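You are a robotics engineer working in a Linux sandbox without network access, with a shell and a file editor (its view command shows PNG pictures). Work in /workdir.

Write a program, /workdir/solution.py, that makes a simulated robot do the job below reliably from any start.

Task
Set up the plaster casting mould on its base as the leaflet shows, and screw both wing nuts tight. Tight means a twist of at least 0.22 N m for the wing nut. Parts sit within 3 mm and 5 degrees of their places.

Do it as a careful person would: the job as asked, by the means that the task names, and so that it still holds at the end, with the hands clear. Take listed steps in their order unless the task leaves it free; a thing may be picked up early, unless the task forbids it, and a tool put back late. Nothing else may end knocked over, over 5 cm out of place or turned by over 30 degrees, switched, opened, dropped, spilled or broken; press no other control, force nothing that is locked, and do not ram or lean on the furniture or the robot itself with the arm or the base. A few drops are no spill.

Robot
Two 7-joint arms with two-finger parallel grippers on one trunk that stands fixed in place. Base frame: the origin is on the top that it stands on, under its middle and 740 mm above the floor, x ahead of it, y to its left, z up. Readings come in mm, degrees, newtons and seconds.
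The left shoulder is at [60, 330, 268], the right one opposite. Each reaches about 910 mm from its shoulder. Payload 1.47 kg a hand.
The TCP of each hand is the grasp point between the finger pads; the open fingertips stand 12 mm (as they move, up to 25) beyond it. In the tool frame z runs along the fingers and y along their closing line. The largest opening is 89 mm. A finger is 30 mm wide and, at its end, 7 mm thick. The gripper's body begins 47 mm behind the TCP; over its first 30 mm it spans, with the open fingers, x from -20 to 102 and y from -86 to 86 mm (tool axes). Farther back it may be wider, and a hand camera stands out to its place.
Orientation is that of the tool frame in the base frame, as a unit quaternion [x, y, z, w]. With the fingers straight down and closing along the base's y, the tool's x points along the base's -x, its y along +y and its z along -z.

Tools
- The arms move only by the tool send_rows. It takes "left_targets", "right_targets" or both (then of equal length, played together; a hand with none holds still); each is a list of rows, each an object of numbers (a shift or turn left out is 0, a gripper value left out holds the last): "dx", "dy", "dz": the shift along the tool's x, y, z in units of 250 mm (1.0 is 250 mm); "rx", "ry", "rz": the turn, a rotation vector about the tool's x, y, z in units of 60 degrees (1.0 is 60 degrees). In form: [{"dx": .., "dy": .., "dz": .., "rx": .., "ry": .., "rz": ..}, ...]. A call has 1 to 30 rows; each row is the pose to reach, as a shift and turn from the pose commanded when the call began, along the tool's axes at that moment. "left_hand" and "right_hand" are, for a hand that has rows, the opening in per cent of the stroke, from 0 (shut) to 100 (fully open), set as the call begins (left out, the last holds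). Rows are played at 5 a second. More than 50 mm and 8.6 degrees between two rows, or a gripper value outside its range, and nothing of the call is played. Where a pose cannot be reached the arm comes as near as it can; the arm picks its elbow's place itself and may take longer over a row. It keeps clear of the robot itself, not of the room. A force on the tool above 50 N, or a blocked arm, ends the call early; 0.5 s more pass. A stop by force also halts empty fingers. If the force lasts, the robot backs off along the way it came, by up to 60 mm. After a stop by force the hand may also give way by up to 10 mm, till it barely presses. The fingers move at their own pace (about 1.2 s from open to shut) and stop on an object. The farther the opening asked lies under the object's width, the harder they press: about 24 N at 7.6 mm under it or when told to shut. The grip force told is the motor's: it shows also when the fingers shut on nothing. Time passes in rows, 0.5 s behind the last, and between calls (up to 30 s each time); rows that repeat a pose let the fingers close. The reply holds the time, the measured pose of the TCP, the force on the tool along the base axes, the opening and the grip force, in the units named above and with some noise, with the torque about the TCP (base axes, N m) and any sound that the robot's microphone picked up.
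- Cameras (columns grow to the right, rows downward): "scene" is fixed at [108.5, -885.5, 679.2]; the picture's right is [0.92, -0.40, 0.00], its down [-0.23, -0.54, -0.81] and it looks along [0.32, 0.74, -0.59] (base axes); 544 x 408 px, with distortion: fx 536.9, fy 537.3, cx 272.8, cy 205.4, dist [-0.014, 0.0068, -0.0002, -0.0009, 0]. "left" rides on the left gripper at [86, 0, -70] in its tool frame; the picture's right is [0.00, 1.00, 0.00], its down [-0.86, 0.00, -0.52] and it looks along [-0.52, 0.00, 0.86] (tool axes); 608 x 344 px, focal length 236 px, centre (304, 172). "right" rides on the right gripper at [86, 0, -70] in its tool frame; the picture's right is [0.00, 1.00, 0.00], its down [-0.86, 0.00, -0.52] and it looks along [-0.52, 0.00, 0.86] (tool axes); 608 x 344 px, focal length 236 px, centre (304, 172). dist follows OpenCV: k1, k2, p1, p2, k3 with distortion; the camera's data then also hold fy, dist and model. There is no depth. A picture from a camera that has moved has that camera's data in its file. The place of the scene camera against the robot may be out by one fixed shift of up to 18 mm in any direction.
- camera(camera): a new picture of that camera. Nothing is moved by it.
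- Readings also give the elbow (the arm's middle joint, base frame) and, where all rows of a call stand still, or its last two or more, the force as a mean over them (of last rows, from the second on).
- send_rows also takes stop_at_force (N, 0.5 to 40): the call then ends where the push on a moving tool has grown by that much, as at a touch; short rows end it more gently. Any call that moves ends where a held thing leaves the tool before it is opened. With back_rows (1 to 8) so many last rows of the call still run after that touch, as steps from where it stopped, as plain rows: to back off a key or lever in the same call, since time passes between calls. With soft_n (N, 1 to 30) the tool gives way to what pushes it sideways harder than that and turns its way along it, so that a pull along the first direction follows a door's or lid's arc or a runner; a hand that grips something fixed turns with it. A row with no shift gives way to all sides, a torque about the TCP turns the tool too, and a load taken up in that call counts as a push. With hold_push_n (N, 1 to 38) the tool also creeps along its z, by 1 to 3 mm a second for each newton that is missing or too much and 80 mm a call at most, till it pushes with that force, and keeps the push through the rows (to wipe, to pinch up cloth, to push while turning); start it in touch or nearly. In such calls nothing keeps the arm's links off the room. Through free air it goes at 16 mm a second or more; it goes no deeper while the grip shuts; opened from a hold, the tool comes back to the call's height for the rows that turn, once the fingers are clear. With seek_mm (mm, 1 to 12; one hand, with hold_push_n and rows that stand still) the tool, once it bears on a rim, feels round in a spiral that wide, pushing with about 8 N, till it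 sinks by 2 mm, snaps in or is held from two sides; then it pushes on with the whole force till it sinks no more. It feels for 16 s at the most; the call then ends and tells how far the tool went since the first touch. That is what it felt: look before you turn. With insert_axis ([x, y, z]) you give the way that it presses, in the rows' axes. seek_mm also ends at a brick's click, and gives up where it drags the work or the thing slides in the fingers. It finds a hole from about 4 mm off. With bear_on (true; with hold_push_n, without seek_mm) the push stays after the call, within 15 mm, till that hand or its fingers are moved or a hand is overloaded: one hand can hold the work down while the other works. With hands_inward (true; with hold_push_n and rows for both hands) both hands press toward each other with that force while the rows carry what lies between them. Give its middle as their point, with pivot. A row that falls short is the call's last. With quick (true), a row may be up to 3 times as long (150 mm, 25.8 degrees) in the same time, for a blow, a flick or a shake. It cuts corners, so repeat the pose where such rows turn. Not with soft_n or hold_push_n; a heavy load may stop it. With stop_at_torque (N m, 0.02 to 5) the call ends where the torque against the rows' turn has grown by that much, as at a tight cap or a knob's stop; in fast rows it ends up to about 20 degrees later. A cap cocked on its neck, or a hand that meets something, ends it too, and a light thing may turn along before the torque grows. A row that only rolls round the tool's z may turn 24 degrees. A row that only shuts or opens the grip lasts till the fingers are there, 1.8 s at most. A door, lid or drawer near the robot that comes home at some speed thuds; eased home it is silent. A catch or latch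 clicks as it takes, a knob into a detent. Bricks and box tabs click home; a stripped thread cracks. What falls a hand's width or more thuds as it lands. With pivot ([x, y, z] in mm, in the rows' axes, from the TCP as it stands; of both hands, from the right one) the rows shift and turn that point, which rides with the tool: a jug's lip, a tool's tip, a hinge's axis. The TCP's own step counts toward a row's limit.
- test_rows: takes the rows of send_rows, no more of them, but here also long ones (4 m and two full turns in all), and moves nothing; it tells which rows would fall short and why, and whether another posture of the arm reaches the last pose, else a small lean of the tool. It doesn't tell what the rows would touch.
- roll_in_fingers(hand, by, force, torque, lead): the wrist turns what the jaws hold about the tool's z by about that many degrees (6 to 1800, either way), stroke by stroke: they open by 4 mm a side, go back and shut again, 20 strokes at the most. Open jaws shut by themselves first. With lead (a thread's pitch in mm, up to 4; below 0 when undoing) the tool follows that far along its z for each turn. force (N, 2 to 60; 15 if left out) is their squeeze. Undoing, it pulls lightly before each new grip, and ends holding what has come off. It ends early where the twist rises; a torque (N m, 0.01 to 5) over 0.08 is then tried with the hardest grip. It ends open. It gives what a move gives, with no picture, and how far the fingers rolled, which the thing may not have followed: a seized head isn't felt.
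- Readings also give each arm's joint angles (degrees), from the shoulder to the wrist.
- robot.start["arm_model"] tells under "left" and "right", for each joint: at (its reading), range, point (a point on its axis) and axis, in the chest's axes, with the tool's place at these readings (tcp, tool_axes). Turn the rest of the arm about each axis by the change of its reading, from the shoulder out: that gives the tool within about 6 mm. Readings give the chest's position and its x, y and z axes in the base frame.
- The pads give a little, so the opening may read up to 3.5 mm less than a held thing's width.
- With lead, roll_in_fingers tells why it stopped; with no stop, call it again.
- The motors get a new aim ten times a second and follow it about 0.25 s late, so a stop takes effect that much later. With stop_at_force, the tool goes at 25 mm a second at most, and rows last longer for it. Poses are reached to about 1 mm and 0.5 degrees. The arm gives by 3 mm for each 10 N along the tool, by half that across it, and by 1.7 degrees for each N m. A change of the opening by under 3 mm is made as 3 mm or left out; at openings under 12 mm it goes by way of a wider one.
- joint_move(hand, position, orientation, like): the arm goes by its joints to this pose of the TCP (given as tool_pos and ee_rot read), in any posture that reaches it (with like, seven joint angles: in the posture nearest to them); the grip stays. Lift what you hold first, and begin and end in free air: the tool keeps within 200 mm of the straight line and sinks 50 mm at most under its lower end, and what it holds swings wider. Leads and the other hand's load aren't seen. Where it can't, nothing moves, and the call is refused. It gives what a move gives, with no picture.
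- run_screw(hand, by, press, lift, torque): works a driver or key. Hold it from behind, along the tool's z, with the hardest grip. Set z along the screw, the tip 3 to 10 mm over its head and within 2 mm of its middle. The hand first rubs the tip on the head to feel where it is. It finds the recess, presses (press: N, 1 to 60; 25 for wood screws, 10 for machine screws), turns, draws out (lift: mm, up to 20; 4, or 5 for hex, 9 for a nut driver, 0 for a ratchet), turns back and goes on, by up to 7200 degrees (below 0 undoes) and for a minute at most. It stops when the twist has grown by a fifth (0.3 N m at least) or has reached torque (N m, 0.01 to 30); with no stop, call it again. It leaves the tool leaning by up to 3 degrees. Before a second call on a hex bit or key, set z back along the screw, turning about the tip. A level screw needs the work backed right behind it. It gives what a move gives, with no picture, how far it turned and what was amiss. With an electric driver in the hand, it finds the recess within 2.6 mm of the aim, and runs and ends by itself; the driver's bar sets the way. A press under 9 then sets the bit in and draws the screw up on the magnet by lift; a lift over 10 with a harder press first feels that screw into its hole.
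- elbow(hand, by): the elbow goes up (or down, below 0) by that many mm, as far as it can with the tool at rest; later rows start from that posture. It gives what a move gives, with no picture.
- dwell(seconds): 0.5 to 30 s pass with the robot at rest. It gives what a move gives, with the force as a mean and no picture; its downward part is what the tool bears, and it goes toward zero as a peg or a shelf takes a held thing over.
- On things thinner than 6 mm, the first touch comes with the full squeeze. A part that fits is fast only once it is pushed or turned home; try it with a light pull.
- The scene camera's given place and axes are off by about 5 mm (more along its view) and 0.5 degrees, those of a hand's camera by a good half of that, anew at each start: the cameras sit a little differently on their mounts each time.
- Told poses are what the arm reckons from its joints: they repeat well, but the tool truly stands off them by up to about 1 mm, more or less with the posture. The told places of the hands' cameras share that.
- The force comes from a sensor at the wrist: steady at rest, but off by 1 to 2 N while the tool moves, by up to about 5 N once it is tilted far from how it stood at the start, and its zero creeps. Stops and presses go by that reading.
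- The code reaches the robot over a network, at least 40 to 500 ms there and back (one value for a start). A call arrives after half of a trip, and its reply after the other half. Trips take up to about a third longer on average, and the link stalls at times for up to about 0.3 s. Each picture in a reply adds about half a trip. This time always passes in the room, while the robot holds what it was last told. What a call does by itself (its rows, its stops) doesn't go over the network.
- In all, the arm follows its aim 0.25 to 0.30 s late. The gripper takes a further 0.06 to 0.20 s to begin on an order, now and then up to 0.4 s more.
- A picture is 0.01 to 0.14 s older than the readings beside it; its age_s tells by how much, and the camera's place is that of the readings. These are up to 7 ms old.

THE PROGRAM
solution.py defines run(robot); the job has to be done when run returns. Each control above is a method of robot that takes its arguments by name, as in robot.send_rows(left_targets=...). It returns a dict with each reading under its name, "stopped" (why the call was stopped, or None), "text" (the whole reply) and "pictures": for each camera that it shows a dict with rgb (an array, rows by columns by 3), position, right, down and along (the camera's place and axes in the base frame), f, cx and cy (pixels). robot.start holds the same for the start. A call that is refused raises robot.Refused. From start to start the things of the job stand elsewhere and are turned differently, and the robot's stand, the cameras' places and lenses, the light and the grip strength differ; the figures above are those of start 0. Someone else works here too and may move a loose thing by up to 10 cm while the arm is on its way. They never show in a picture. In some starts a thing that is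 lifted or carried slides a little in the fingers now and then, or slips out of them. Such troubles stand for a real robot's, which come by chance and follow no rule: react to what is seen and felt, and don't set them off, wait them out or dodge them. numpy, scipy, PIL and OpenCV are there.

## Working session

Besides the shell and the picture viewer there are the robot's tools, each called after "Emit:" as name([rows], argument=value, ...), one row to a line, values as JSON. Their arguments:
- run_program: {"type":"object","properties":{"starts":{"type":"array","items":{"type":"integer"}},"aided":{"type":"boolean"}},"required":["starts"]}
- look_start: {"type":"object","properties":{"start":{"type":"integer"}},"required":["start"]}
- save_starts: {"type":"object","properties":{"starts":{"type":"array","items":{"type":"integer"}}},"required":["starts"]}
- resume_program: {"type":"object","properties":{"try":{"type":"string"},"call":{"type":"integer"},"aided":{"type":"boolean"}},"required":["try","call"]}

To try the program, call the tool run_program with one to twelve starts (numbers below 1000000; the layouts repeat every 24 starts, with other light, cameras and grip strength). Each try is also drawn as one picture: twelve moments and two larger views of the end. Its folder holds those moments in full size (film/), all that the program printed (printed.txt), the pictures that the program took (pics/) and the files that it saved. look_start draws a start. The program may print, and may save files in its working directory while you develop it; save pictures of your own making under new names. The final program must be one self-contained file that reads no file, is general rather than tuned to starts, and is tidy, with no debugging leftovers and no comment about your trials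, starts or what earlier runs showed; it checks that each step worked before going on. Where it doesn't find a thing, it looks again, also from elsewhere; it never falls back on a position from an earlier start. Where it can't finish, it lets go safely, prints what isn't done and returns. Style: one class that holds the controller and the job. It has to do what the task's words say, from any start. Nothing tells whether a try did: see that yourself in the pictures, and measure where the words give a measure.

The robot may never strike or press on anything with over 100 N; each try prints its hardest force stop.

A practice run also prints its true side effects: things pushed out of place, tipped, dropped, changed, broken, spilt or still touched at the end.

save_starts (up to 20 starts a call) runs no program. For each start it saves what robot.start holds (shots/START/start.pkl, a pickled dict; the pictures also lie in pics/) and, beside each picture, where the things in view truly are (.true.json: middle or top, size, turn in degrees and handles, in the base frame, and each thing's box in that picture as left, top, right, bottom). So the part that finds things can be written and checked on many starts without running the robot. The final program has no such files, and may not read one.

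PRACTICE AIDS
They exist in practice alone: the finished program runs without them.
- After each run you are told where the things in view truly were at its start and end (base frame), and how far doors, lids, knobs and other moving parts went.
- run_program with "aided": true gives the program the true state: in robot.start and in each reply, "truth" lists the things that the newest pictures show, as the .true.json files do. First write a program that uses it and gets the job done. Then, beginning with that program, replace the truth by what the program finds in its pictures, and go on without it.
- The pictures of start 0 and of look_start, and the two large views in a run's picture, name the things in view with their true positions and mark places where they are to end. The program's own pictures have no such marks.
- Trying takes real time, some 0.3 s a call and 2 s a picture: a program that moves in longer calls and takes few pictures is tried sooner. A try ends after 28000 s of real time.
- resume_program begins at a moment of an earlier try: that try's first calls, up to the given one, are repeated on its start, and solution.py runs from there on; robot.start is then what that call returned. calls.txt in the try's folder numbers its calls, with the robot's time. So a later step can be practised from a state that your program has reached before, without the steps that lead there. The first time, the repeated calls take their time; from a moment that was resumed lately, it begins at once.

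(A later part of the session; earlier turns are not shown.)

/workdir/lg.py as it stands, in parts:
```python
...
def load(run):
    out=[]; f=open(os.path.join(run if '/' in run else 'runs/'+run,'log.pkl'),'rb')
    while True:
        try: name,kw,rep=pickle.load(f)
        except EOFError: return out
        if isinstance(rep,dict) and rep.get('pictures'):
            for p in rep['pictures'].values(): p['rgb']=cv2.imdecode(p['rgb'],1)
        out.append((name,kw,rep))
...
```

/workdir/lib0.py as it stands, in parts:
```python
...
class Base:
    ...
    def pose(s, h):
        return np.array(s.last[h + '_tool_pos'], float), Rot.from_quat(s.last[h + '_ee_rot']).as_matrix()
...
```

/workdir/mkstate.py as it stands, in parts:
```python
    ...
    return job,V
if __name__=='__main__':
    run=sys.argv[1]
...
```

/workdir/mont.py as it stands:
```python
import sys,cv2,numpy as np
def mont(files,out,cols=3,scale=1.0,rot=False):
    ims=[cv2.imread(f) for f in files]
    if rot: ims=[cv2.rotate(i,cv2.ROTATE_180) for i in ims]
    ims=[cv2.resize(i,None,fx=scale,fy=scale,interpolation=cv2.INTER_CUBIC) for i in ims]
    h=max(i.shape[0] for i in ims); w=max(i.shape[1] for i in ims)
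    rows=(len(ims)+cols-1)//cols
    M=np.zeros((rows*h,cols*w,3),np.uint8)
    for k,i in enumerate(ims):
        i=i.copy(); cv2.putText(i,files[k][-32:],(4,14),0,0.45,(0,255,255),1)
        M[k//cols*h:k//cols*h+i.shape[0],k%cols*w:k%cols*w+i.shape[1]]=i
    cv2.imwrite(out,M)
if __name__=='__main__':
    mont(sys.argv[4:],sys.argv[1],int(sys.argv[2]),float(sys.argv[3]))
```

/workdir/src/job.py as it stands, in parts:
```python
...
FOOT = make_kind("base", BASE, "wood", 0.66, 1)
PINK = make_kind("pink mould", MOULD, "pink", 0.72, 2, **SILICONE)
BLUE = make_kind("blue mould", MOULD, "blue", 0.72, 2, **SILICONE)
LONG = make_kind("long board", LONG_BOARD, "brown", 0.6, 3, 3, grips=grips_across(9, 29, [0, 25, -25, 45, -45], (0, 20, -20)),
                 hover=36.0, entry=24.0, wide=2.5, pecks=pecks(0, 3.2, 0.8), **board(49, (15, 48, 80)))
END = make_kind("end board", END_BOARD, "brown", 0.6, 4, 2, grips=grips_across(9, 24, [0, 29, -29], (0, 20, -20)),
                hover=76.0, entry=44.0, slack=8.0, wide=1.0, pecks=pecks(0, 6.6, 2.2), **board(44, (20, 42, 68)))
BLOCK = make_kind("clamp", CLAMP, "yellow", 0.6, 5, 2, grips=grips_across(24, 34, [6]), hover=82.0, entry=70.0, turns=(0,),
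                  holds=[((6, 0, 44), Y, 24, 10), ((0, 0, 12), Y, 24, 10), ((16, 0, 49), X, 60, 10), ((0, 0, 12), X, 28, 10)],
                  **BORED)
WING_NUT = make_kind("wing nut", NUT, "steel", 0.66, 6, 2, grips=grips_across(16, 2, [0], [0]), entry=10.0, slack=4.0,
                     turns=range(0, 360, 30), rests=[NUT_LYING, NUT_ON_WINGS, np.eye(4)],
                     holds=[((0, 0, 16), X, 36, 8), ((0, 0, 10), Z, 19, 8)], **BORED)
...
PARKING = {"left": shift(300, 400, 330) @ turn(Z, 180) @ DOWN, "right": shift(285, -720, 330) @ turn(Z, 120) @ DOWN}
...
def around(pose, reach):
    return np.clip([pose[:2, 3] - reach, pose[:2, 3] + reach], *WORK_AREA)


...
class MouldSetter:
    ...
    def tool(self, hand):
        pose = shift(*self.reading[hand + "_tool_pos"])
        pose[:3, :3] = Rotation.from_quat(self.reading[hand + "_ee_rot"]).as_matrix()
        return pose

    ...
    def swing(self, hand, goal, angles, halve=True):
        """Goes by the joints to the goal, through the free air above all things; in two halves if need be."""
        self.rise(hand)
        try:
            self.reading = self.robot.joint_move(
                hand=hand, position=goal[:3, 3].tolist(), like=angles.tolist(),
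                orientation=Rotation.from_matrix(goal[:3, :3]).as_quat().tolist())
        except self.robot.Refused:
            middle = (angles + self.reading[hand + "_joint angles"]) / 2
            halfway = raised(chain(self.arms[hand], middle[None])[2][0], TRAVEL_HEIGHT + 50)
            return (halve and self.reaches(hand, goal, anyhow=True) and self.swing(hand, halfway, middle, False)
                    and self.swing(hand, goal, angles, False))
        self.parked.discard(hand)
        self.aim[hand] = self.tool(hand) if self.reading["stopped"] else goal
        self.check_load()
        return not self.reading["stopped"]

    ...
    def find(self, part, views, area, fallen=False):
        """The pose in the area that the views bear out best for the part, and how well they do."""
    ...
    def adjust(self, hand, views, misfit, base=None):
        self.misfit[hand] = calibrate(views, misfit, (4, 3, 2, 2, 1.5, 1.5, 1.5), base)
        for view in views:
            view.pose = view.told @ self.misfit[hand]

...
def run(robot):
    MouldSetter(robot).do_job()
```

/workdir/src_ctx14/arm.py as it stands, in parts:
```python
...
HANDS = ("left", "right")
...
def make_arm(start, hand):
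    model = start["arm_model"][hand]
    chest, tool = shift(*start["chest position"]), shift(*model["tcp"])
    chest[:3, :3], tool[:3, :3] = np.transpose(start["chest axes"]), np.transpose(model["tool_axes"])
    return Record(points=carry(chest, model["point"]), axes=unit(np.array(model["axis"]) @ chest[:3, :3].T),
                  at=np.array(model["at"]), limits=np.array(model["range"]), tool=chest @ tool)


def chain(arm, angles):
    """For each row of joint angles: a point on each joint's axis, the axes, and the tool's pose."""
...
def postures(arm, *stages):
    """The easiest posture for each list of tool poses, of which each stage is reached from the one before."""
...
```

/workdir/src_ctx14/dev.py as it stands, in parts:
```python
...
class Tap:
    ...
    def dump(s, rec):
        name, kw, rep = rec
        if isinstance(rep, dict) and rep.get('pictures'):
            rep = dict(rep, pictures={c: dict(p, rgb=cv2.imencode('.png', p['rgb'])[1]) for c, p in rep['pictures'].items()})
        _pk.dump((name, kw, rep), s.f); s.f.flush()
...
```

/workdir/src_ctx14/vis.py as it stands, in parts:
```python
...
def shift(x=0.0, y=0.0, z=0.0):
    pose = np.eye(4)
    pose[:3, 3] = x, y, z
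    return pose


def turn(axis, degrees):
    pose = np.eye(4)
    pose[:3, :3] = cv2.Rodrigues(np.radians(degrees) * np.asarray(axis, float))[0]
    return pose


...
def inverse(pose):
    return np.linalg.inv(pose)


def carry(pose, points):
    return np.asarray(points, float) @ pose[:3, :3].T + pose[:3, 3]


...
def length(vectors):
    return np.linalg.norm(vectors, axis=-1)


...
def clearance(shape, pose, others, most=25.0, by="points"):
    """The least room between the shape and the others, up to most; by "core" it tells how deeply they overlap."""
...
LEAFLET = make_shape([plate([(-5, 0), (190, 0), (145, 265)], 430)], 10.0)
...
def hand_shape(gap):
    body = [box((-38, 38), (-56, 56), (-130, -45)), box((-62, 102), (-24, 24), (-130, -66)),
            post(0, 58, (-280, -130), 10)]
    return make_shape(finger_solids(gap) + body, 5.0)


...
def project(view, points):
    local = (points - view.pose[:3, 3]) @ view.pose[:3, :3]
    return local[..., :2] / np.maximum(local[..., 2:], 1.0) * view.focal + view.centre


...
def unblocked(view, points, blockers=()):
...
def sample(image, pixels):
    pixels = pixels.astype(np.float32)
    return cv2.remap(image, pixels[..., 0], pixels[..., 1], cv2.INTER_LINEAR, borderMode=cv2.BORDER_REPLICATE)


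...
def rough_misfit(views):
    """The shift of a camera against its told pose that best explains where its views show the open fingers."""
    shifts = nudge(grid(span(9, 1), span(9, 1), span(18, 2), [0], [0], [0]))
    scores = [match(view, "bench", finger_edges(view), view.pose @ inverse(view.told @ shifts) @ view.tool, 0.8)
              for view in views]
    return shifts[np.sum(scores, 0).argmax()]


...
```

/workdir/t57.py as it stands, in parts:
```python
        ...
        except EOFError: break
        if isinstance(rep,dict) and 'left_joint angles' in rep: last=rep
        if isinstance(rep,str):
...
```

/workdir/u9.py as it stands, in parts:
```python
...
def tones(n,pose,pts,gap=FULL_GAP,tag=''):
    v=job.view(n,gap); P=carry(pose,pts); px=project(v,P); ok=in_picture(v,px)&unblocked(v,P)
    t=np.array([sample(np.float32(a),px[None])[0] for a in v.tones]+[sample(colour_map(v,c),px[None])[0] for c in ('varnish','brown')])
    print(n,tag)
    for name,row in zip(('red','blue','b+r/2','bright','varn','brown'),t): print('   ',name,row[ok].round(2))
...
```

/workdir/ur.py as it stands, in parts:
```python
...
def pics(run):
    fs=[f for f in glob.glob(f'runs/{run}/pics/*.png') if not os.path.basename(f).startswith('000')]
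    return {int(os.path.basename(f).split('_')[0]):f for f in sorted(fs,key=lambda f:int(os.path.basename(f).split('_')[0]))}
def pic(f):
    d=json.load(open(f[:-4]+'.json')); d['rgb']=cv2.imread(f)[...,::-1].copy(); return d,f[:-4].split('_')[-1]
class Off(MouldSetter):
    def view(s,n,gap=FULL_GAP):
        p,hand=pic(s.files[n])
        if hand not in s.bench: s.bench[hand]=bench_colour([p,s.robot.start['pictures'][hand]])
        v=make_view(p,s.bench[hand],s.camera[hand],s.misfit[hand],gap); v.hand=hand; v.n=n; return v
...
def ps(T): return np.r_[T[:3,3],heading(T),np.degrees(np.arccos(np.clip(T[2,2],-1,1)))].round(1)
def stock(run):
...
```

View /workdir/v/a.png

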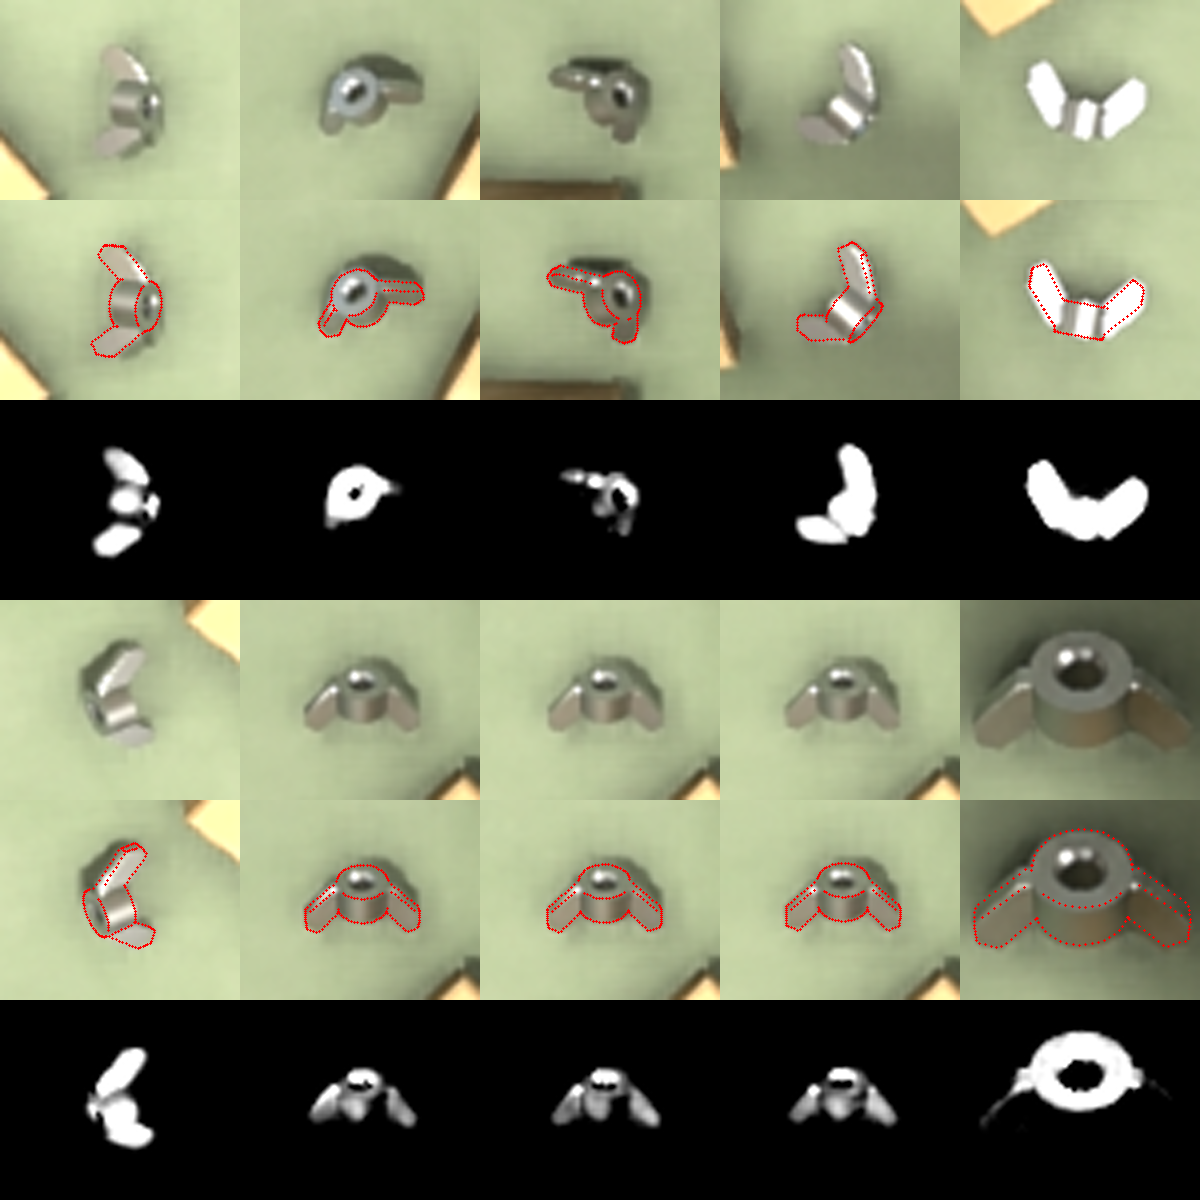

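```bash
cd /workdir; P=runs/065_start528/pics; python mont.py v/a.png 3 0.7 $P/{374,376,384,386}_left.png $P/{395,398}_right.png $P/{522,527,529}_left.png $P/{547,549}_right.png $P/{568,570}_left.png $P/{589,591}_right.png $P/{607,610,617,619,627,630}_left.png
```

```text
(no output)
```

View /workdir/v/a.png

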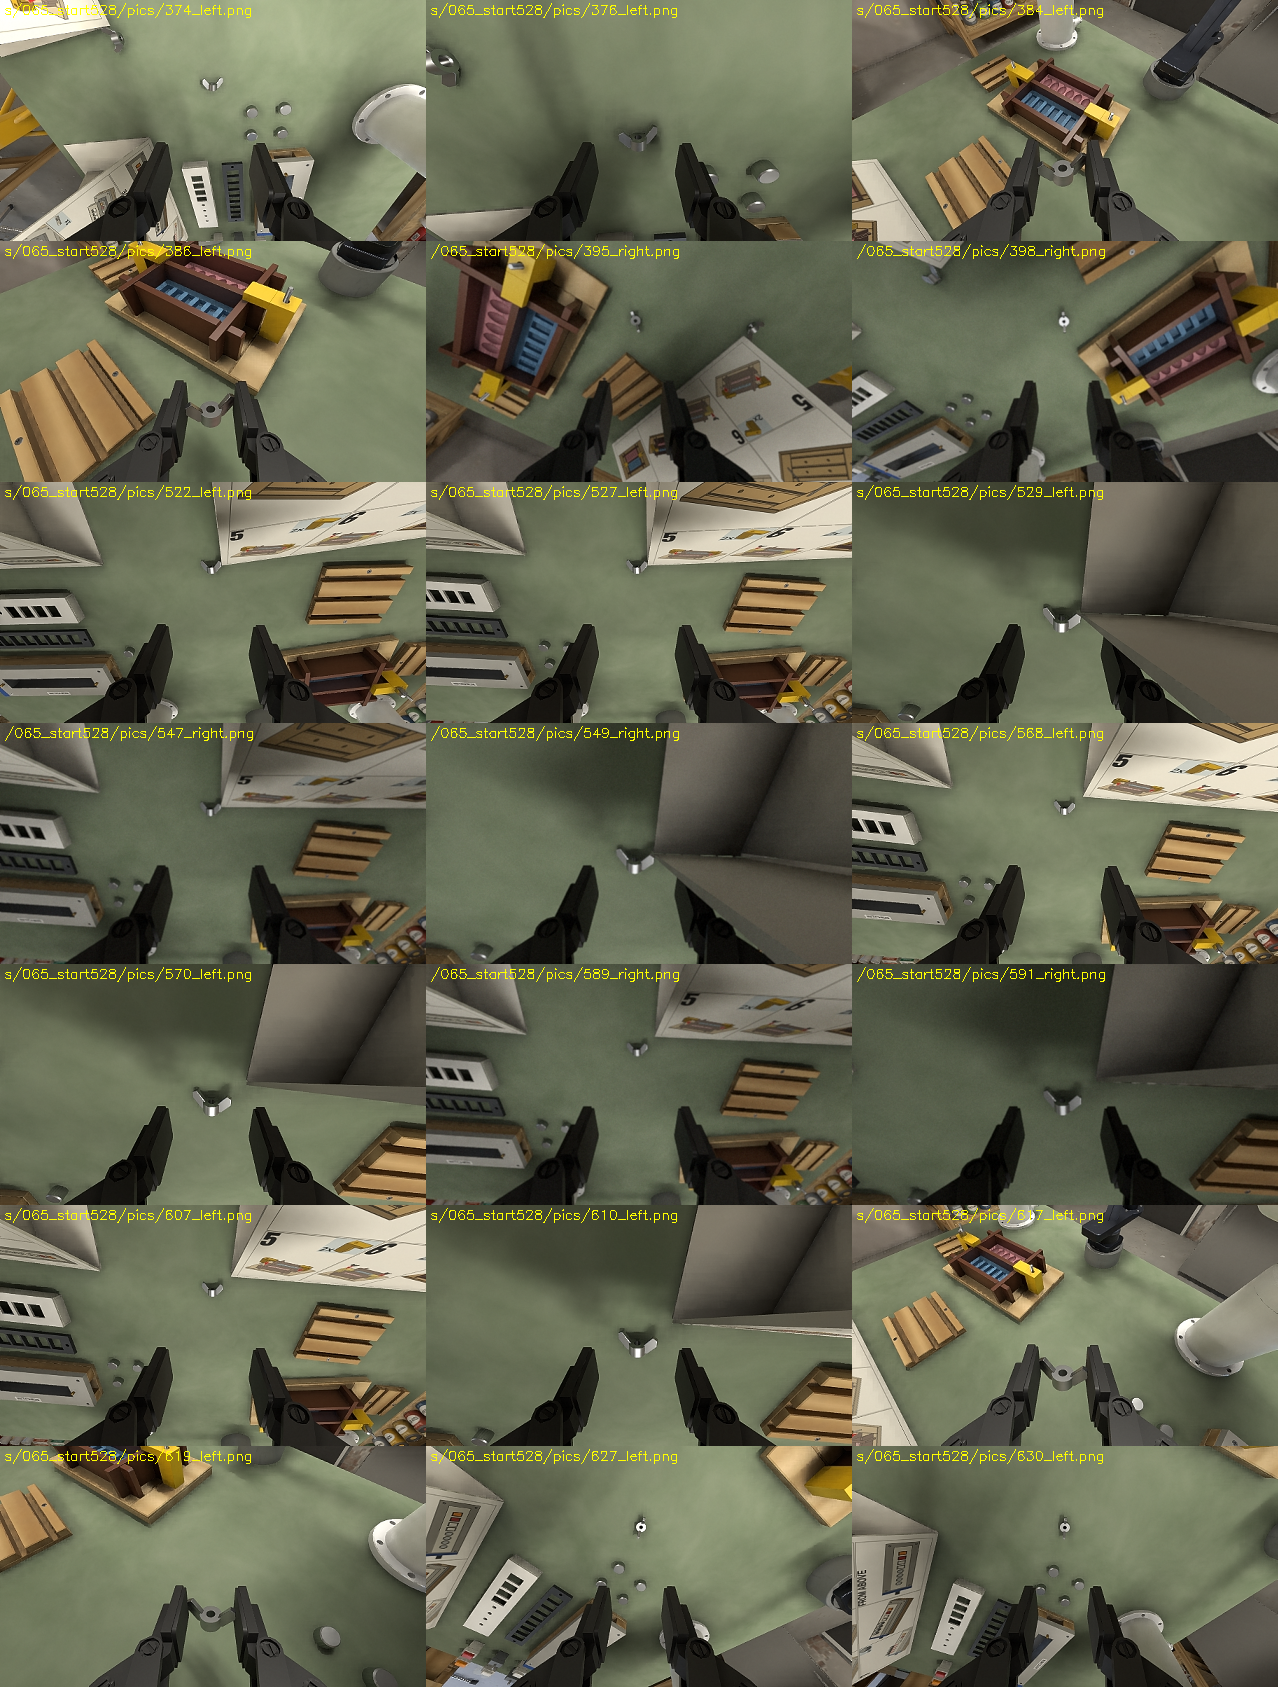

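```bash
cd /workdir; cat > u11.py <<'EOF'
from ur import *
job=stock('065_start528')
print([ps(p) for s,p in job.fixtures[:2]])
nut=job.parts[-1]; job.parts[-2].pose=None; job.loud=1
im=[]
for n in (4,6,9,374,522,527,529,547,568,607,610):
    if n not in job.files: print('no',n); continue
    v=job.view(n,58 if n>100 else 89)
    print(n,'tool',ps(v.tool),v.tool[:3,2].round(2))
    if n>300: job.find(nut,[v],around(shift(520,110),60))
    a=np.uint8(np.clip(v.rgb[...,::-1],0,255)).copy()
    for s,p in job.fixtures[:2]:
        P=carry(p,s.points); P=P[carry(inverse(v.pose),P)[:,2]>10]
        for q in project(v,P): cv2.circle(a,tuple(q.astype(int)),2,(0,0,255),-1)
    im.append(cv2.resize(a,None,fx=0.7,fy=0.7))
while len(im)%3: im.append(0*im[0])
cv2.imwrite('v/a.png',np.vstack([np.hstack(im[i:i+3]) for i in range(0,len(im),3)]))
EOF
python u11.py; sed -n 355,372p runs/065_start528/calls.txt | tr '\n' ';'; python - <<'EOF'
import json
for c in ('scene','right','left'):
    for x in json.load(open(f'/workdir/shots/528/pics/000_{c}.true.json')):
        if 'leaflet' in x['name']: print(c,x)
EOF
```

```text
[array([ 532., -128.,    0.,    0.,    0.]), array([532., 538.,   0.,   0.,   0.])]
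4 tool [406.  139.2 305.1  -0.2 159.7] [ 0.35 -0.   -0.94]
6 tool [200.  203.8 304.7 -90.1 160. ] [ 0.   -0.34 -0.94]
9 tool [ 254.3 -102.7  305.    40.1  160. ] [ 0.26  0.22 -0.94]
374 tool [386.4 220.7 210.6 -97.  179.8] [-0.  0. -1.]
    wing nut [513.1 143.2   8.1  94.9  90.6] 0.75
522 tool [529.2 142.  209.3  -2.3 179.8] [ 0. -0. -1.]
    wing nut [513.4 143.5   8.1  95.3  90.3] 0.73
527 tool [530.4 143.3 209.5   3.4 179.7] [ 0. -0. -1.]
    wing nut [513.8 144.    8.   93.3  89.9] 0.76
529 tool [530.4 144.5  64.    7.8 179.5] [ 0.01 -0.   -1.  ]
    wing nut [513.3 144.3   7.9  92.9  90.1] 0.74
547 tool [529.7 144.6 209.9   6.4 179.7] [ 0. -0. -1.]
    wing nut [511.9 145.3   8.1  96.8  90.6] 0.72
568 tool [530.  146.1 209.8   7.2 179.9] [ 0. -0. -1.]
    wing nut [513.7 143.7   8.3  99.3  91.2] 0.79
607 tool [530.6 145.7 209.9   6.8 179.9] [-0.  0. -1.]
    wing nut [513.7 144.1   8.   93.9  90. ] 0.77
610 tool [529.5 146.3  60.1   7.8 179.7] [ 0. -0. -1.]
    wing nut [513.7 144.    8.2  96.6  91.3] 0.72
355 835.7 s send_rows;356 839.0 s send_rows;357 840.5 s send_rows;358 842.6 s send_rows;359 846.6 s joint_move;360 846.8 s test_rows;361 846.9 s camera;362 852.5 s send_rows;363 852.7 s camera;364 856.1 s send_rows;365 857.9 s send_rows;366 859.4 s send_rows;367 865.1 s send_rows;368 869.2 s send_rows;369 871.1 s send_rows;370 873.8 s send_rows;371 874.7 s send_rows;372 876.4 s send_rows;Traceback (most recent call last):
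  File "<stdin>", line 4, in <module>
TypeError: string indices must be integers, not 'str'
```

View /workdir/v/a.png

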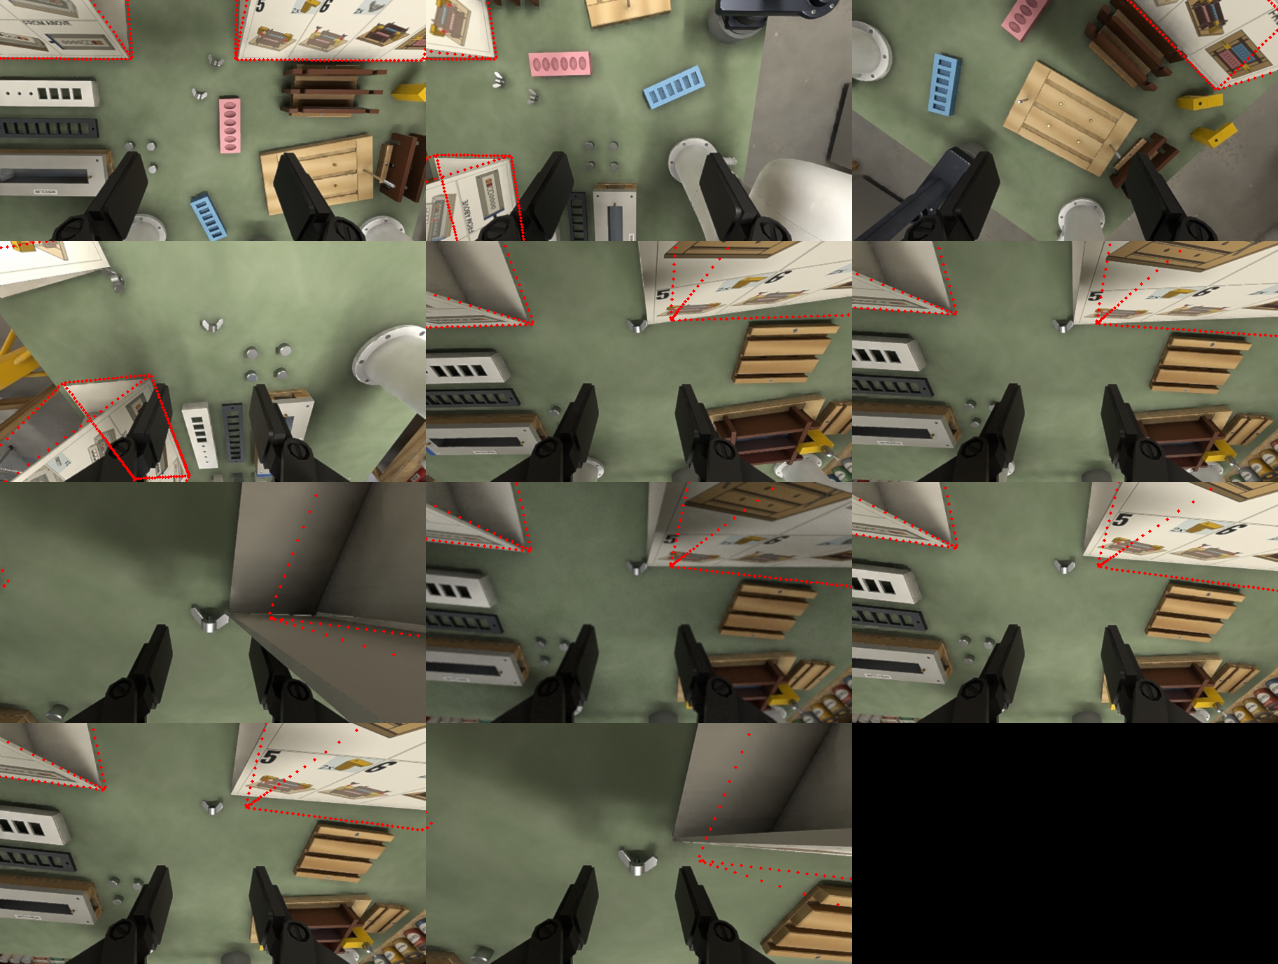

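```bash
cd /workdir; cat > u12.py <<'EOF'
from ur import *
job=stock('065_start528')
im=[]
for n in [n for n in job.files if 190<n<372]:
    v=job.view(n,30)
    s,p=job.fixtures[0]
    foot=carry(p,[[0,y,0] for y in range(-215,216,10)]); ok=unblocked(v,foot)&(carry(inverse(v.pose),foot)[:,2]>10)
    if not (ok[0] or ok[-1]): continue
    a=np.uint8(np.clip(v.rgb[...,::-1]*1.2,0,255)).copy()
    P=carry(p,s.points); P=P[carry(inverse(v.pose),P)[:,2]>10]
    for q in project(v,P): cv2.circle(a,tuple(q.astype(int)),2,(0,0,255),-1)
    cv2.putText(a,'%d %s'%(n,v.hand),(5,30),0,1,(0,255,255),2); print(n,v.hand,ps(v.tool))
    im.append(cv2.resize(a,None,fx=0.5,fy=0.5))
while len(im)%4: im.append(0*im[0])
cv2.imwrite('v/a.png',np.vstack([np.hstack(im[i:i+4]) for i in range(0,len(im),4)]))
EOF
python u12.py
```

```text
257 right [ 432.7 -388.3  209.5   -7.9  179.8]
259 right [ 432.1 -387.9   98.9   -7.9  179.8]
267 right [ 268.1 -234.   209.3  101.1  179.6]
269 right [ 264.9 -233.   159.2  101.   179.6]
274 right [ 265.5 -233.5  131.8  101.   179.9]
280 right [ 461.  -303.   209.5  -37.1  180. ]
282 right [ 459.9 -303.    98.6  -38.1  179.9]
289 right [222.7 -23.6 209.6 -78.5 179.9]
291 right [222.8 -23.4 158.1 -78.5 180. ]
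302 right [454.5 168.8 209.5 -17.8 179.7]
316 left [353.7 146.6 224.8  -0.1 159.9]
318 left [ 358.7   88.4  217.8 -120.   170.2]
320 left [439.1  96.2 217.5 -48.  170.1]
322 left [455.9 174.5 217.4  24.1 170.3]
324 left [386.7 215.5 217.3  95.8 170. ]
327 left [326.6 162.  217.8 168.1 169.9]
332 right [529.  131.9 210.2 161.6 179.8]
338 left [ 467.7  178.3  210.3 -121.8  179.8]
340 left [ 467.9  178.2   61.6 -120.8  179.9]
347 left [ 353.7  207.3  210.4 -134.8  119.4]
354 left [312.7 183.7 225.3  25.  159.8]
356 left [342.  133.2 217.6 -95.  170. ]
360 left [393.4 252.6 217.9  49.  170.1]
364 left [ 282.1  186.3  217.6 -166.9  170.1]
369 left [527.9 142.1 209.8  -0.5 179.8]
```

View /workdir/v/a.png

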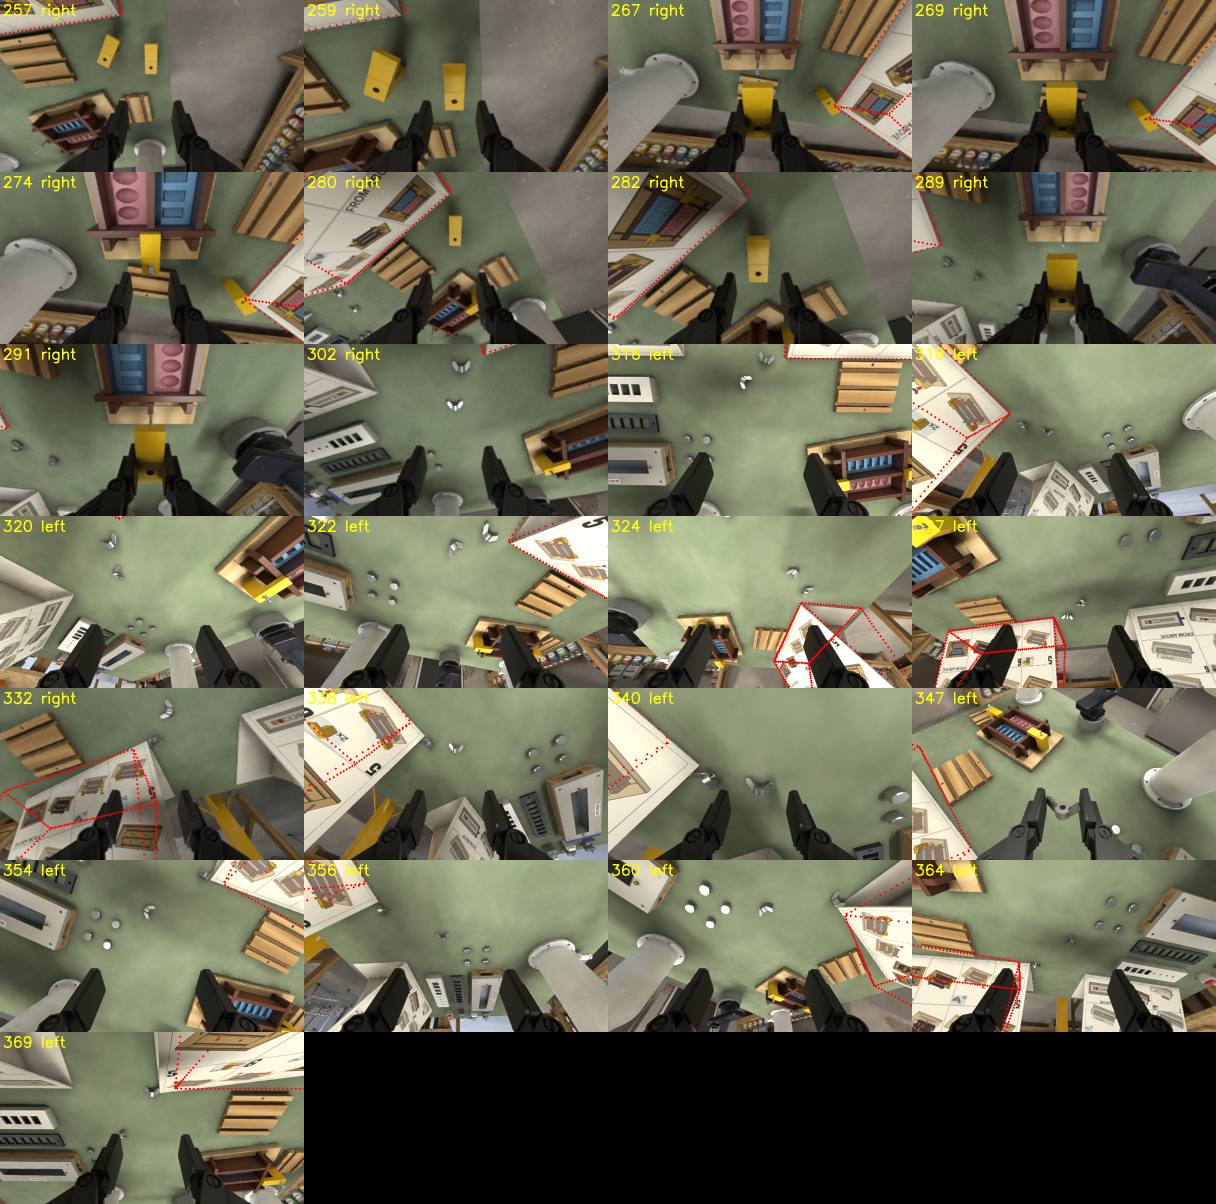

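```bash
cd /workdir; cat > u13.py <<'EOF'
from ur import *
job=stock('065_start528')
arm=job.arms['right']; goal=job.view(332).tool
a0=postures(arm,PARKING['right'][None])[0][0]; a1=postures(arm,goal[None])[0][0]
for T in chain(arm,np.linspace(a0,a1,13))[2]: print(ps(T),'%.0f'%clearance(hand_shape(58),T,job.fixtures[:2],60))
EOF
python u13.py; cat > u14.py <<'EOF'
from ur import *
from multiprocessing import Pool
def one(f):
    out=[]; last=None; leaf={}; seen=[]
    with open(f,'rb') as h:
        k=0
        while True:
            try: name,kw,rep=pickle.load(h)
            except Exception: break
            k+=1
            if not isinstance(rep,dict): continue
            if name=='start':
                if 'arm_model' not in rep: return f,[],[]
                arms={hand:make_arm(rep,hand) for hand in HANDS}
            for x in rep.get('truth') or []:
                if 'leaflet' in x['name']:
                    leaf.setdefault(x['name'],shift(*x['centre'][:2])@turn(Z,x['yaw']+90)@shift(x=-92))
                    if 'mould' in x['name'] and (not seen or length(np.subtract(x['centre'],seen[-1][1]))>1.5): seen.append((k,x['centre']))
            if name=='joint_move':
                hand=kw['hand']; P=chain(arms[hand],np.linspace(last[hand+'_joint angles'],rep[hand+'_joint angles'],17))[2]
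                c=[clearance(hand_shape(89),T,[(LEAFLET,p) for p in leaf.values()],60) if T[0,3]>380 else 60 for T in P]
                if min(c)<40: out.append((k,hand,round(min(c)),round(c[0]),round(c[-1]),P[0][:3,3].round(),P[-1][:3,3].round(),P[np.argmin(c)][:3,3].round()))
            if 'left_joint angles' in rep: last=rep
    return f,out,seen
if __name__=='__main__':
    fs=sorted(glob.glob('runs/0[345]*/log.pkl'))
    print(len(fs))
    for f,out,seen in Pool(6).map(one,fs):
        if out or len(seen)>1:
            print(f.split('/')[1],seen if len(seen)>1 else '')
            for o in out: print('    ',*o)
EOF
nproc; time python u14.py | tail -70
```

```text
[ 285. -720.  330.  -60.  180.] 60
[ 354.  -697.   326.8  -41.5  180. ] 60
[ 420.7 -661.5  322.3  -23.1  180. ] 60
[ 483.  -613.9  316.4   -4.6  180. ] 60
[ 538.4 -554.6  309.3   13.9  180. ] 60
[ 584.8 -484.8  300.9   32.3  180. ] 60
[ 620.1 -405.9  291.3   50.8  179.9] 54
[ 642.6 -319.9  280.4   69.3  179.9] -2
[ 650.9 -228.9  268.5   87.7  179.9] -1
[ 644.  -135.5  255.4  106.2  179.9] -5
[621.3 -42.3 241.3 124.7 179.9] -6
[582.8  47.7 226.2 143.2 179.8] 23
[529.  131.9 210.2 161.6 179.8] 60
2
79
031_start126 
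     247 right 35 60 60 [358.  96. 210.] [ 285. -720.  330.] [ 531. -268.  241.]
     676 right 37 60 48 [ 354. -467.  304.] [ 541. -108.  224.] [ 532. -245.  243.]
031_start146 
     366 right -3 60 60 [473. 110. 210.] [ 284. -720.  330.] [ 602. -221.  241.]
031_start153 
     280 right 8 60 60 [356.  31. 210.] [ 285. -720.  330.] [ 535. -305.  230.]
031_start155 
     366 right 25 60 60 [448.  40. 210.] [ 286. -719.  330.] [ 552. -306.  240.]
033_start111 
     991 right 16 60 60 [ 625. -670.  217.] [ 188. -122.  225.] [ 600. -371.  252.]
033_start126 
     565 right 38 52 60 [ 528. -212.  217.] [ 520. -111.  218.] [ 525. -174.  216.]
     602 left 30 60 60 [300. 400. 330.] [ 547. -137.  210.] [584. -20. 252.]
     613 left 33 60 60 [ 540. -143.  210.] [300. 400. 330.] [577. -28. 252.]
     614 right 39 60 60 [ 285. -720.  330.] [ 530. -175.  225.] [ 548. -253.  236.]
     622 right 38 60 60 [ 517. -199.  218.] [ 285. -720.  330.] [ 534. -313.  238.]
     677 right 40 60 60 [ 508. -180.  218.] [ 285. -721.  330.] [ 531. -297.  238.]
034_start112 
     395 right 38 60 60 [ 285. -719.  330.] [406.  77. 210.] [ 561. -255.  258.]
034_start116 
     258 right 39 60 60 [423.  60. 211.] [ 285. -720.  329.] [ 562. -269.  258.]
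     273 right 19 60 60 [ 287. -719.  329.] [440. 155. 210.] [ 611. -232.  267.]
040_start128 
     261 right 39 60 60 [ 285. -720.  331.] [428.  61. 210.] [527. -95. 235.]
042_start136 
     283 right 34 60 60 [ 286. -720.  329.] [405.  76. 211.] [ 560. -315.  266.]
043_start164 
     436 right 39 60 60 [423.  59. 210.] [ 285. -720.  330.] [ 562. -269.  258.]
     470 right 39 60 60 [ 285. -720.  330.] [466.   6. 210.] [ 561. -255.  250.]
044_start176 
     303 right 38 60 60 [ 286. -720.  330.] [429.  59. 210.] [528. -96. 235.]
044_start179 
     458 right 13 60 60 [ 285. -720.  330.] [496.  45. 210.] [ 591. -268.  246.]
044_start180 
     364 right 39 60 60 [ 285. -720.  330.] [404. 100. 210.] [ 570. -244.  260.]
     532 right 36 60 60 [ 285. -719.  330.] [403. 107. 211.] [ 566. -366.  276.]
047_start247 
     311 right 32 60 60 [275. 110. 210.] [ 285. -720.  330.] [ 520. -243.  246.]
052_start184 
     54 left 21 21 60 [488. 144. 216.] [300. 401. 330.] [488. 144. 216.]
     76 left 29 60 29 [300. 400. 331.] [479. 138. 259.] [479. 138. 259.]
     123 left 16 60 16 [373.  77. 259.] [389.  56. 268.] [388.  57. 267.]
     131 left 12 12 60 [503. 113. 245.] [300. 400. 330.] [503. 113. 245.]
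     178 left 28 60 28 [300. 400. 330.] [479. 139. 259.] [479. 139. 259.]
052_start187 
     45 left 13 60 17 [337.  99. 211.] [431.  95. 252.] [421.  87. 248.]
     54 left 19 19 60 [498. 120. 261.] [300. 400. 330.] [498. 120. 261.]
     68 right 33 60 60 [418. 177. 210.] [ 284. -721.  331.] [ 611. -285.  276.]
     166 left 19 60 19 [387. 143. 210.] [431.  97. 252.] [431.  97. 252.]
     175 left -6 -6 60 [498. 120. 262.] [300. 400. 330.] [498. 120. 262.]
053_start178 
     54 right 14 60 60 [ 284. -720.  330.] [291.  26. 216.] [382. -77. 208.]
     130 right 18 18 60 [478. -20. 271.] [ 286. -719.  329.] [478. -20. 271.]
     198 right 14 60 60 [ 286. -719.  330.] [291.  25. 216.] [382. -78. 210.]
053_start181 
     182 right 16 60 60 [334. 222. 210.] [ 284. -720.  330.] [ 602. -239.  275.]
     223 right 16 60 60 [ 284. -720.  330.] [339. 220. 211.] [ 603. -241.  276.]
     247 right 15 60 60 [340. 219. 210.] [ 285. -719.  330.] [ 603. -241.  275.]
053_start184 
     163 left 29 60 29 [300. 400. 330.] [479. 139. 259.] [479. 139. 259.]
053_start187 
     65 right 33 60 60 [418. 176. 211.] [ 285. -720.  330.] [ 611. -285.  276.]
056_start509 
     341 right 36 60 60 [441.  51. 217.] [ 284. -721.  330.] [ 563. -221.  256.]
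real	0m5.756s
user	0m8.111s
sys	0m2.169s
```

```bash
cd /workdir; ls shots | wc -l; ls shots | tr '\n' ' '; cat t48.py | head -40; python - <<'EOF'
import json
d=json.load(open('/workdir/shots/528/pics/000_right.true.json')); print(str(d)[:700])
EOF
```

```text
30
0 1 10 11 12 120405 13 14 15 16 17 18 19 2 20 21 22 23 3 38750 4 5 525 528 6 7 7301 8 84391 9 from lg import *
def short(run,n=45):
    out=[]; f=open(run+'/log.pkl','rb')
    for _ in range(n):
        try: name,kw,rep=pickle.load(f)
        except EOFError: break
        if isinstance(rep,dict) and rep.get('pictures'):
            for p in rep['pictures'].values(): p['rgb']=cv2.imdecode(p['rgb'],1)
        out.append((name,kw,rep))
    return out
if __name__=='__main__':
  for run in sys.argv[1:]:
    job,V=views_of(short(run)); V=V[:12]; calib(job,V)
    T=all_truth(V); K={'pink':PINK,'blue':BLUE,'base':FOOT,'clamp':BLOCK}
    T=[(K[n],p) for n,p in T if n in K]
    for h in HANDS:
        W=[v for v in V if v.hand==h]
        fs=np.concatenate([finger_equations(v,1.5)[2] for v in W]).mean()
        likely=np.array([6,6,6,1,1,1]); total=step_of(job.misfit[h])/likely
        for reach in (7,4,3,2,1.5):
            for v in W: v.pose=v.told@nudge(total*likely)
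            eq=[all_equations(W,k,p,[(STUDS,p)] if k is FOOT else [],reach) for k,p in T]
            e,w,s,bp,bc=map(np.concatenate,zip(*eq)); S=bc*likely
            total+=np.linalg.solve(S.T@(S*w[:,None])+np.eye(6),S.T@(e*w)-total)
        d=total*likely-step_of(job.misfit[h]); print(run[14:],h[0],'fs %.2f'%fs,'d %.1f %.1f'%(length(d[:3]),length(d[3:])),'%.2f'%s.mean(),end=' | ')
{'time_s': 0.0, 'things': [{'name': 'mould base', 'centre': [244.0, -127.0, 44.0], 'size': [270.0, 170.0, 88.0], 'yaw': -79.0, 'tilt': 0, 'foot_top_z': [0.0, 88.0], 'box': [480, 0, 608, 59]}, {'name': 'pink bead mould', 'centre': [373.0, 98.0, 10.0], 'size': [130.0, 48.0, 19.0], 'yaw': 2.0, 'tilt': 0, 'foot_top_z': [0.0, 19.0]}, {'name': 'blue dentil mould', 'centre': [120.0, 146.0, 10.0], 'size': [130.0, 48.0, 19.0], 'yaw': -155.0, 'tilt': 0, 'foot_top_z': [0.0, 19.0]}, {'name': 'long board', 'centre': [417.0, -115.0, 31.0], 'size': [190.0, 9.0, 49.0], 'yaw': -90.0, 'tilt': 0, 'foot_top_z': [6.0, 55.0], 'box': [485, 95, 608, 108]}, {'name': 'long board', 'centre': [457.0, -115.0, 31.0], 'si
```

Emit:
save_starts(starts=[2000,2001,2002,2003,2004,2005,2006,2007,2008,2009,2010,2011,2012,2013,2014,2015,2016,2017,2018,2019])

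```text
shots/2000: start.pkl, pics/000_scene.true.json, pics/000_right.true.json, pics/000_left.true.json
shots/2001: start.pkl, pics/000_scene.true.json, pics/000_right.true.json, pics/000_left.true.json
shots/2002: start.pkl, pics/000_scene.true.json, pics/000_right.true.json, pics/000_left.true.json
shots/2003: start.pkl, pics/000_scene.true.json, pics/000_right.true.json, pics/000_left.true.json
shots/2004: start.pkl, pics/000_scene.true.json, pics/000_right.true.json, pics/000_left.true.json
shots/2005: start.pkl, pics/000_scene.true.json, pics/000_right.true.json, pics/000_left.true.json
shots/2006: start.pkl, pics/000_scene.true.json, pics/000_right.true.json, pics/000_left.true.json
shots/2007: start.pkl, pics/000_scene.true.json, pics/000_right.true.json, pics/000_left.true.json
shots/2008: start.pkl, pics/000_scene.true.json, pics/000_right.true.json, pics/000_left.true.json
shots/2009: start.pkl, pics/000_scene.true.json, pics/000_right.true.json, pics/000_left.true.json
shots/2010: start.pkl, pics/000_scene.true.json, pics/000_right.true.json, pics/000_left.true.json
shots/2011: start.pkl, pics/000_scene.true.json, pics/000_right.true.json, pics/000_left.true.json
shots/2012: start.pkl, pics/000_scene.true.json, pics/000_right.true.json, pics/000_left.true.json
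shots/2013: start.pkl, pics/000_scene.true.json, pics/000_right.true.json, pics/000_left.true.json
shots/2014: start.pkl, pics/000_scene.true.json, pics/000_right.true.json, pics/000_left.true.json
shots/2015: start.pkl, pics/000_scene.true.json, pics/000_right.true.json, pics/000_left.true.json
shots/2016: start.pkl, pics/000_scene.true.json, pics/000_right.true.json, pics/000_left.true.json
shots/2017: start.pkl, pics/000_scene.true.json, pics/000_right.true.json, pics/000_left.true.json
shots/2018: start.pkl, pics/000_scene.true.json, pics/000_right.true.json, pics/000_left.true.json
shots/2019: start.pkl, pics/000_scene.true.json, pics/000_right.true.json, pics/000_left.true.json
```

```bash
cd /workdir; ls -d runs/0*/ | wc -l; ls -d runs/0*/ | sed 's/.*start//;s/\///' | sort -un | wc -l; python - <<'EOF'
import json
for s in (0,2016,528):
    d=json.load(open(f'/workdir/shots/{s}/pics/000_right.true.json')); print(s,[(t['name'][:5],t['centre'][:2]) for t in d['things']][:5])
EOF
```

```text
224
151
0 [('mould', [244.0, -127.0]), ('pink ', [373.0, 98.0]), ('long ', [417.0, -115.0]), ('long ', [457.0, -115.0]), ('long ', [497.0, -115.0])]
2016 [('mould', [244.0, -127.0]), ('pink ', [373.0, 98.0]), ('blue ', [120.0, 146.0]), ('long ', [417.0, -115.0]), ('long ', [457.0, -115.0])]
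528 [('mould', [244.0, -127.0]), ('pink ', [373.0, 98.0]), ('blue ', [120.0, 146.0]), ('long ', [417.0, -115.0]), ('long ', [457.0, -115.0])]
```

```bash
cd /workdir; python - <<'EOF'
import pickle, numpy as np
for a in ((0,528,2016),(21,525,2013),(5,7301)):
    for s in a:
        d=pickle.load(open(f'shots/{s}/start.pkl','rb')); print(s,d['left_tool_pos'],d['right_tool_pos'],d['right_ee_rot'],np.round(d['pictures']['right']['position'],1),d['pictures']['right']['f'], d['chest position'])
EOF
for r in $(ls -d runs/04[5-9]* runs/05[47]* runs/065*); do echo -n "${r#runs/} "; done
```

```text
0 [318.1, -35.5, 373.1] [408.5, -522.9, 307.9] [0.0, 1.0, 0.0, 0.0] [ 322.1 -522.9  377.5] 236.1 [0.0, 0.0, 268.0]
528 [384.6, -73.5, 369.3] [399.7, -532.3, 360.6] [0.0, 1.0, 0.001, 0.0] [ 313.2 -532.7  430.5] 236.1 [-0.1, 0.1, 268.0]
2016 [386.2, -61.8, 330.0] [407.9, -461.6, 364.0] [0.0, 1.0, 0.0, 0.0] [ 321.1 -461.8  433.4] 236.1 [-0.0, 0.0, 267.9]
21 [388.4, -45.8, 300.7] [410.9, -509.0, 279.1] [0.0, 1.0, 0.0, 0.0] [ 324.5 -508.6  349. ] 236.1 [0.1, -0.1, 267.9]
525 [316.7, -41.9, 373.1] [399.6, -493.4, 321.5] [0.0, 1.0, 0.0, 0.0] [ 313.5 -494.   391.1] 236.1 [-0.2, -0.0, 268.0]
2013 [318.9, -33.4, 373.3] [186.6, -709.8, 372.9] [0.0, 1.0, 0.0, 0.0] [ 100.2 -710.2  442.9] 236.1 [-0.0, -0.0, 268.1]
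5 [390.7, -26.1, 367.0] [322.5, -437.8, 276.3] [0.001, 1.0, 0.001, 0.0] [ 236.  -437.8  345.9] 236.1 [0.1, 0.1, 268.1]
7301 [462.6, -9.6, 334.3] [396.2, -504.1, 270.1] [-0.001, 1.0, -0.001, 0.0] [ 310.2 -504.   339.7] 236.1 [0.1, -0.1, 268.2]
045_start240 045_start241 045_start242 045_start243 045_start244 045_start245 045_start246 045_start247 045_start248 045_start249 045_start250 045_start251 046_start252 046_start253 046_start254 046_start255 046_start256 046_start257 046_start258 046_start259 046_start260 046_start261 046_start262 046_start263 047_start247 047_start253 047_start258 048_start120405 048_start15842 048_start23419 048_start333338 048_start38750 048_start41233 048_start56087 048_start62964 048_start70518 048_start7301 048_start84391 048_start91776 054_start500 054_start501 054_start502 054_start503 054_start504 054_start505 054_start506 054_start507 054_start508 054_start509 054_start510 054_start511 057_start512 057_start513 057_start514 057_start515 057_start516 057_start517 057_start518 057_start519 057_start520 057_start521 057_start522 057_start523 065_start524 065_start525 065_start526 065_start527 065_start528 065_start529 065_start530 065_start531 065_start532 065_start533 065_start534 065_start535 
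```

```bash
cd /workdir; cat > u15.py <<'EOF'
"""tones on the true top faces in the survey pictures of many runs"""
from ur import *
from multiprocessing import Pool
K={'pink':PINK,'blue':BLUE,'base':FOOT,'clamp':BLOCK,'long':LONG,'end':END}
def truth(start):
    out={}
    for c in ('scene','left','right'):
        for s in (start%24,2000+(start-2000)%24):
            f=f'shots/{s}/pics/000_{c}.true.json'
            if not os.path.exists(f): continue
            for t in json.load(open(f))['things']:
                for k,kind in {**K,'wing nut':WING_NUT}.items():
                    if k in t['name']: out[(k,*t['centre'])]=(k,t)
    return list(out.values())
def pose_of(k,t):
    p=shift(*t['centre'])@turn(Z,t['yaw'])
    return p@shift(*-K[k].shape.middle)@(shift(z=-35) if k=='base' else np.eye(4))
TOP={'pink':[(x,y,19) for x in range(-55,56,22) for y in (-19,19)],'clamp':[(x,0,54) for x in (14,22,30,38)],
     'base':[(x,y,18) for x in range(-120,121,60) for y in (-74,74)],'long':[(x,0,49) for x in range(-54,55,18)],'end':[(x,0,44) for x in range(-66,67,22)]}
TOP['blue']=TOP['pink']
def off(run):
    start=pickle.load(open('shots/0/start.pkl','rb'))
    job=Off(Record(start=start)); job.files=pics(run); job.queue=list(job.files); job.loud=0
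    start['pictures']={h:pic(f'runs/{run}/pics/000_{h}.png')[0] for h in HANDS}
    return job
def one(run):
    job=off(run); T=[(k,pose_of(k,t)) for k,t in truth(int(run.split('start')[1])) if k in K]
    V=[job.view(n) for n in list(job.files)[:12]]
    for h in HANDS:
        W=[v for v in V[:6] if v.hand==h]
        job.adjust(h,W,rough_misfit(W))
        for v in V: 
            if v.hand==h: v.pose=v.told@job.misfit[h]
    out=[]
    for v in V:
        for i,(k,p) in enumerate(T):
            P=carry(p,TOP[k]); ok=unblocked(v,P,[(K[q].shape,r) for j,(q,r) in enumerate(T) if j!=i])&(carry(inverse(v.pose),P)[:,2]>50)&(length(P-v.pose[:3,3])<520)
            px=project(v,P[ok])
            if ok.any():
                t=np.array([sample(np.float32(a),px[None])[0] for a in v.tones]).T
                out+=[(run,v.n,k,*row) for row in t]
    return out
def runs():
    seen={}
    for r in sorted(glob.glob('runs/0[3-9]*')):
        r=r[5:]; f=pics(r)
        if len(f)>30 and min(f)<8 and os.path.exists(f'runs/{r}/pics/000_left.png'): seen[r.split('start')[1]]=r
    return list(seen.values())
if __name__=='__main__':
    R=runs(); print(len(R))
    pickle.dump(sum(Pool(2).map(one,R),[]),open('data/tones.pk','wb'))
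EOF
time python u15.py
```

```text
121
real	1m53.613s
user	3m15.361s
sys	0m10.704s
```

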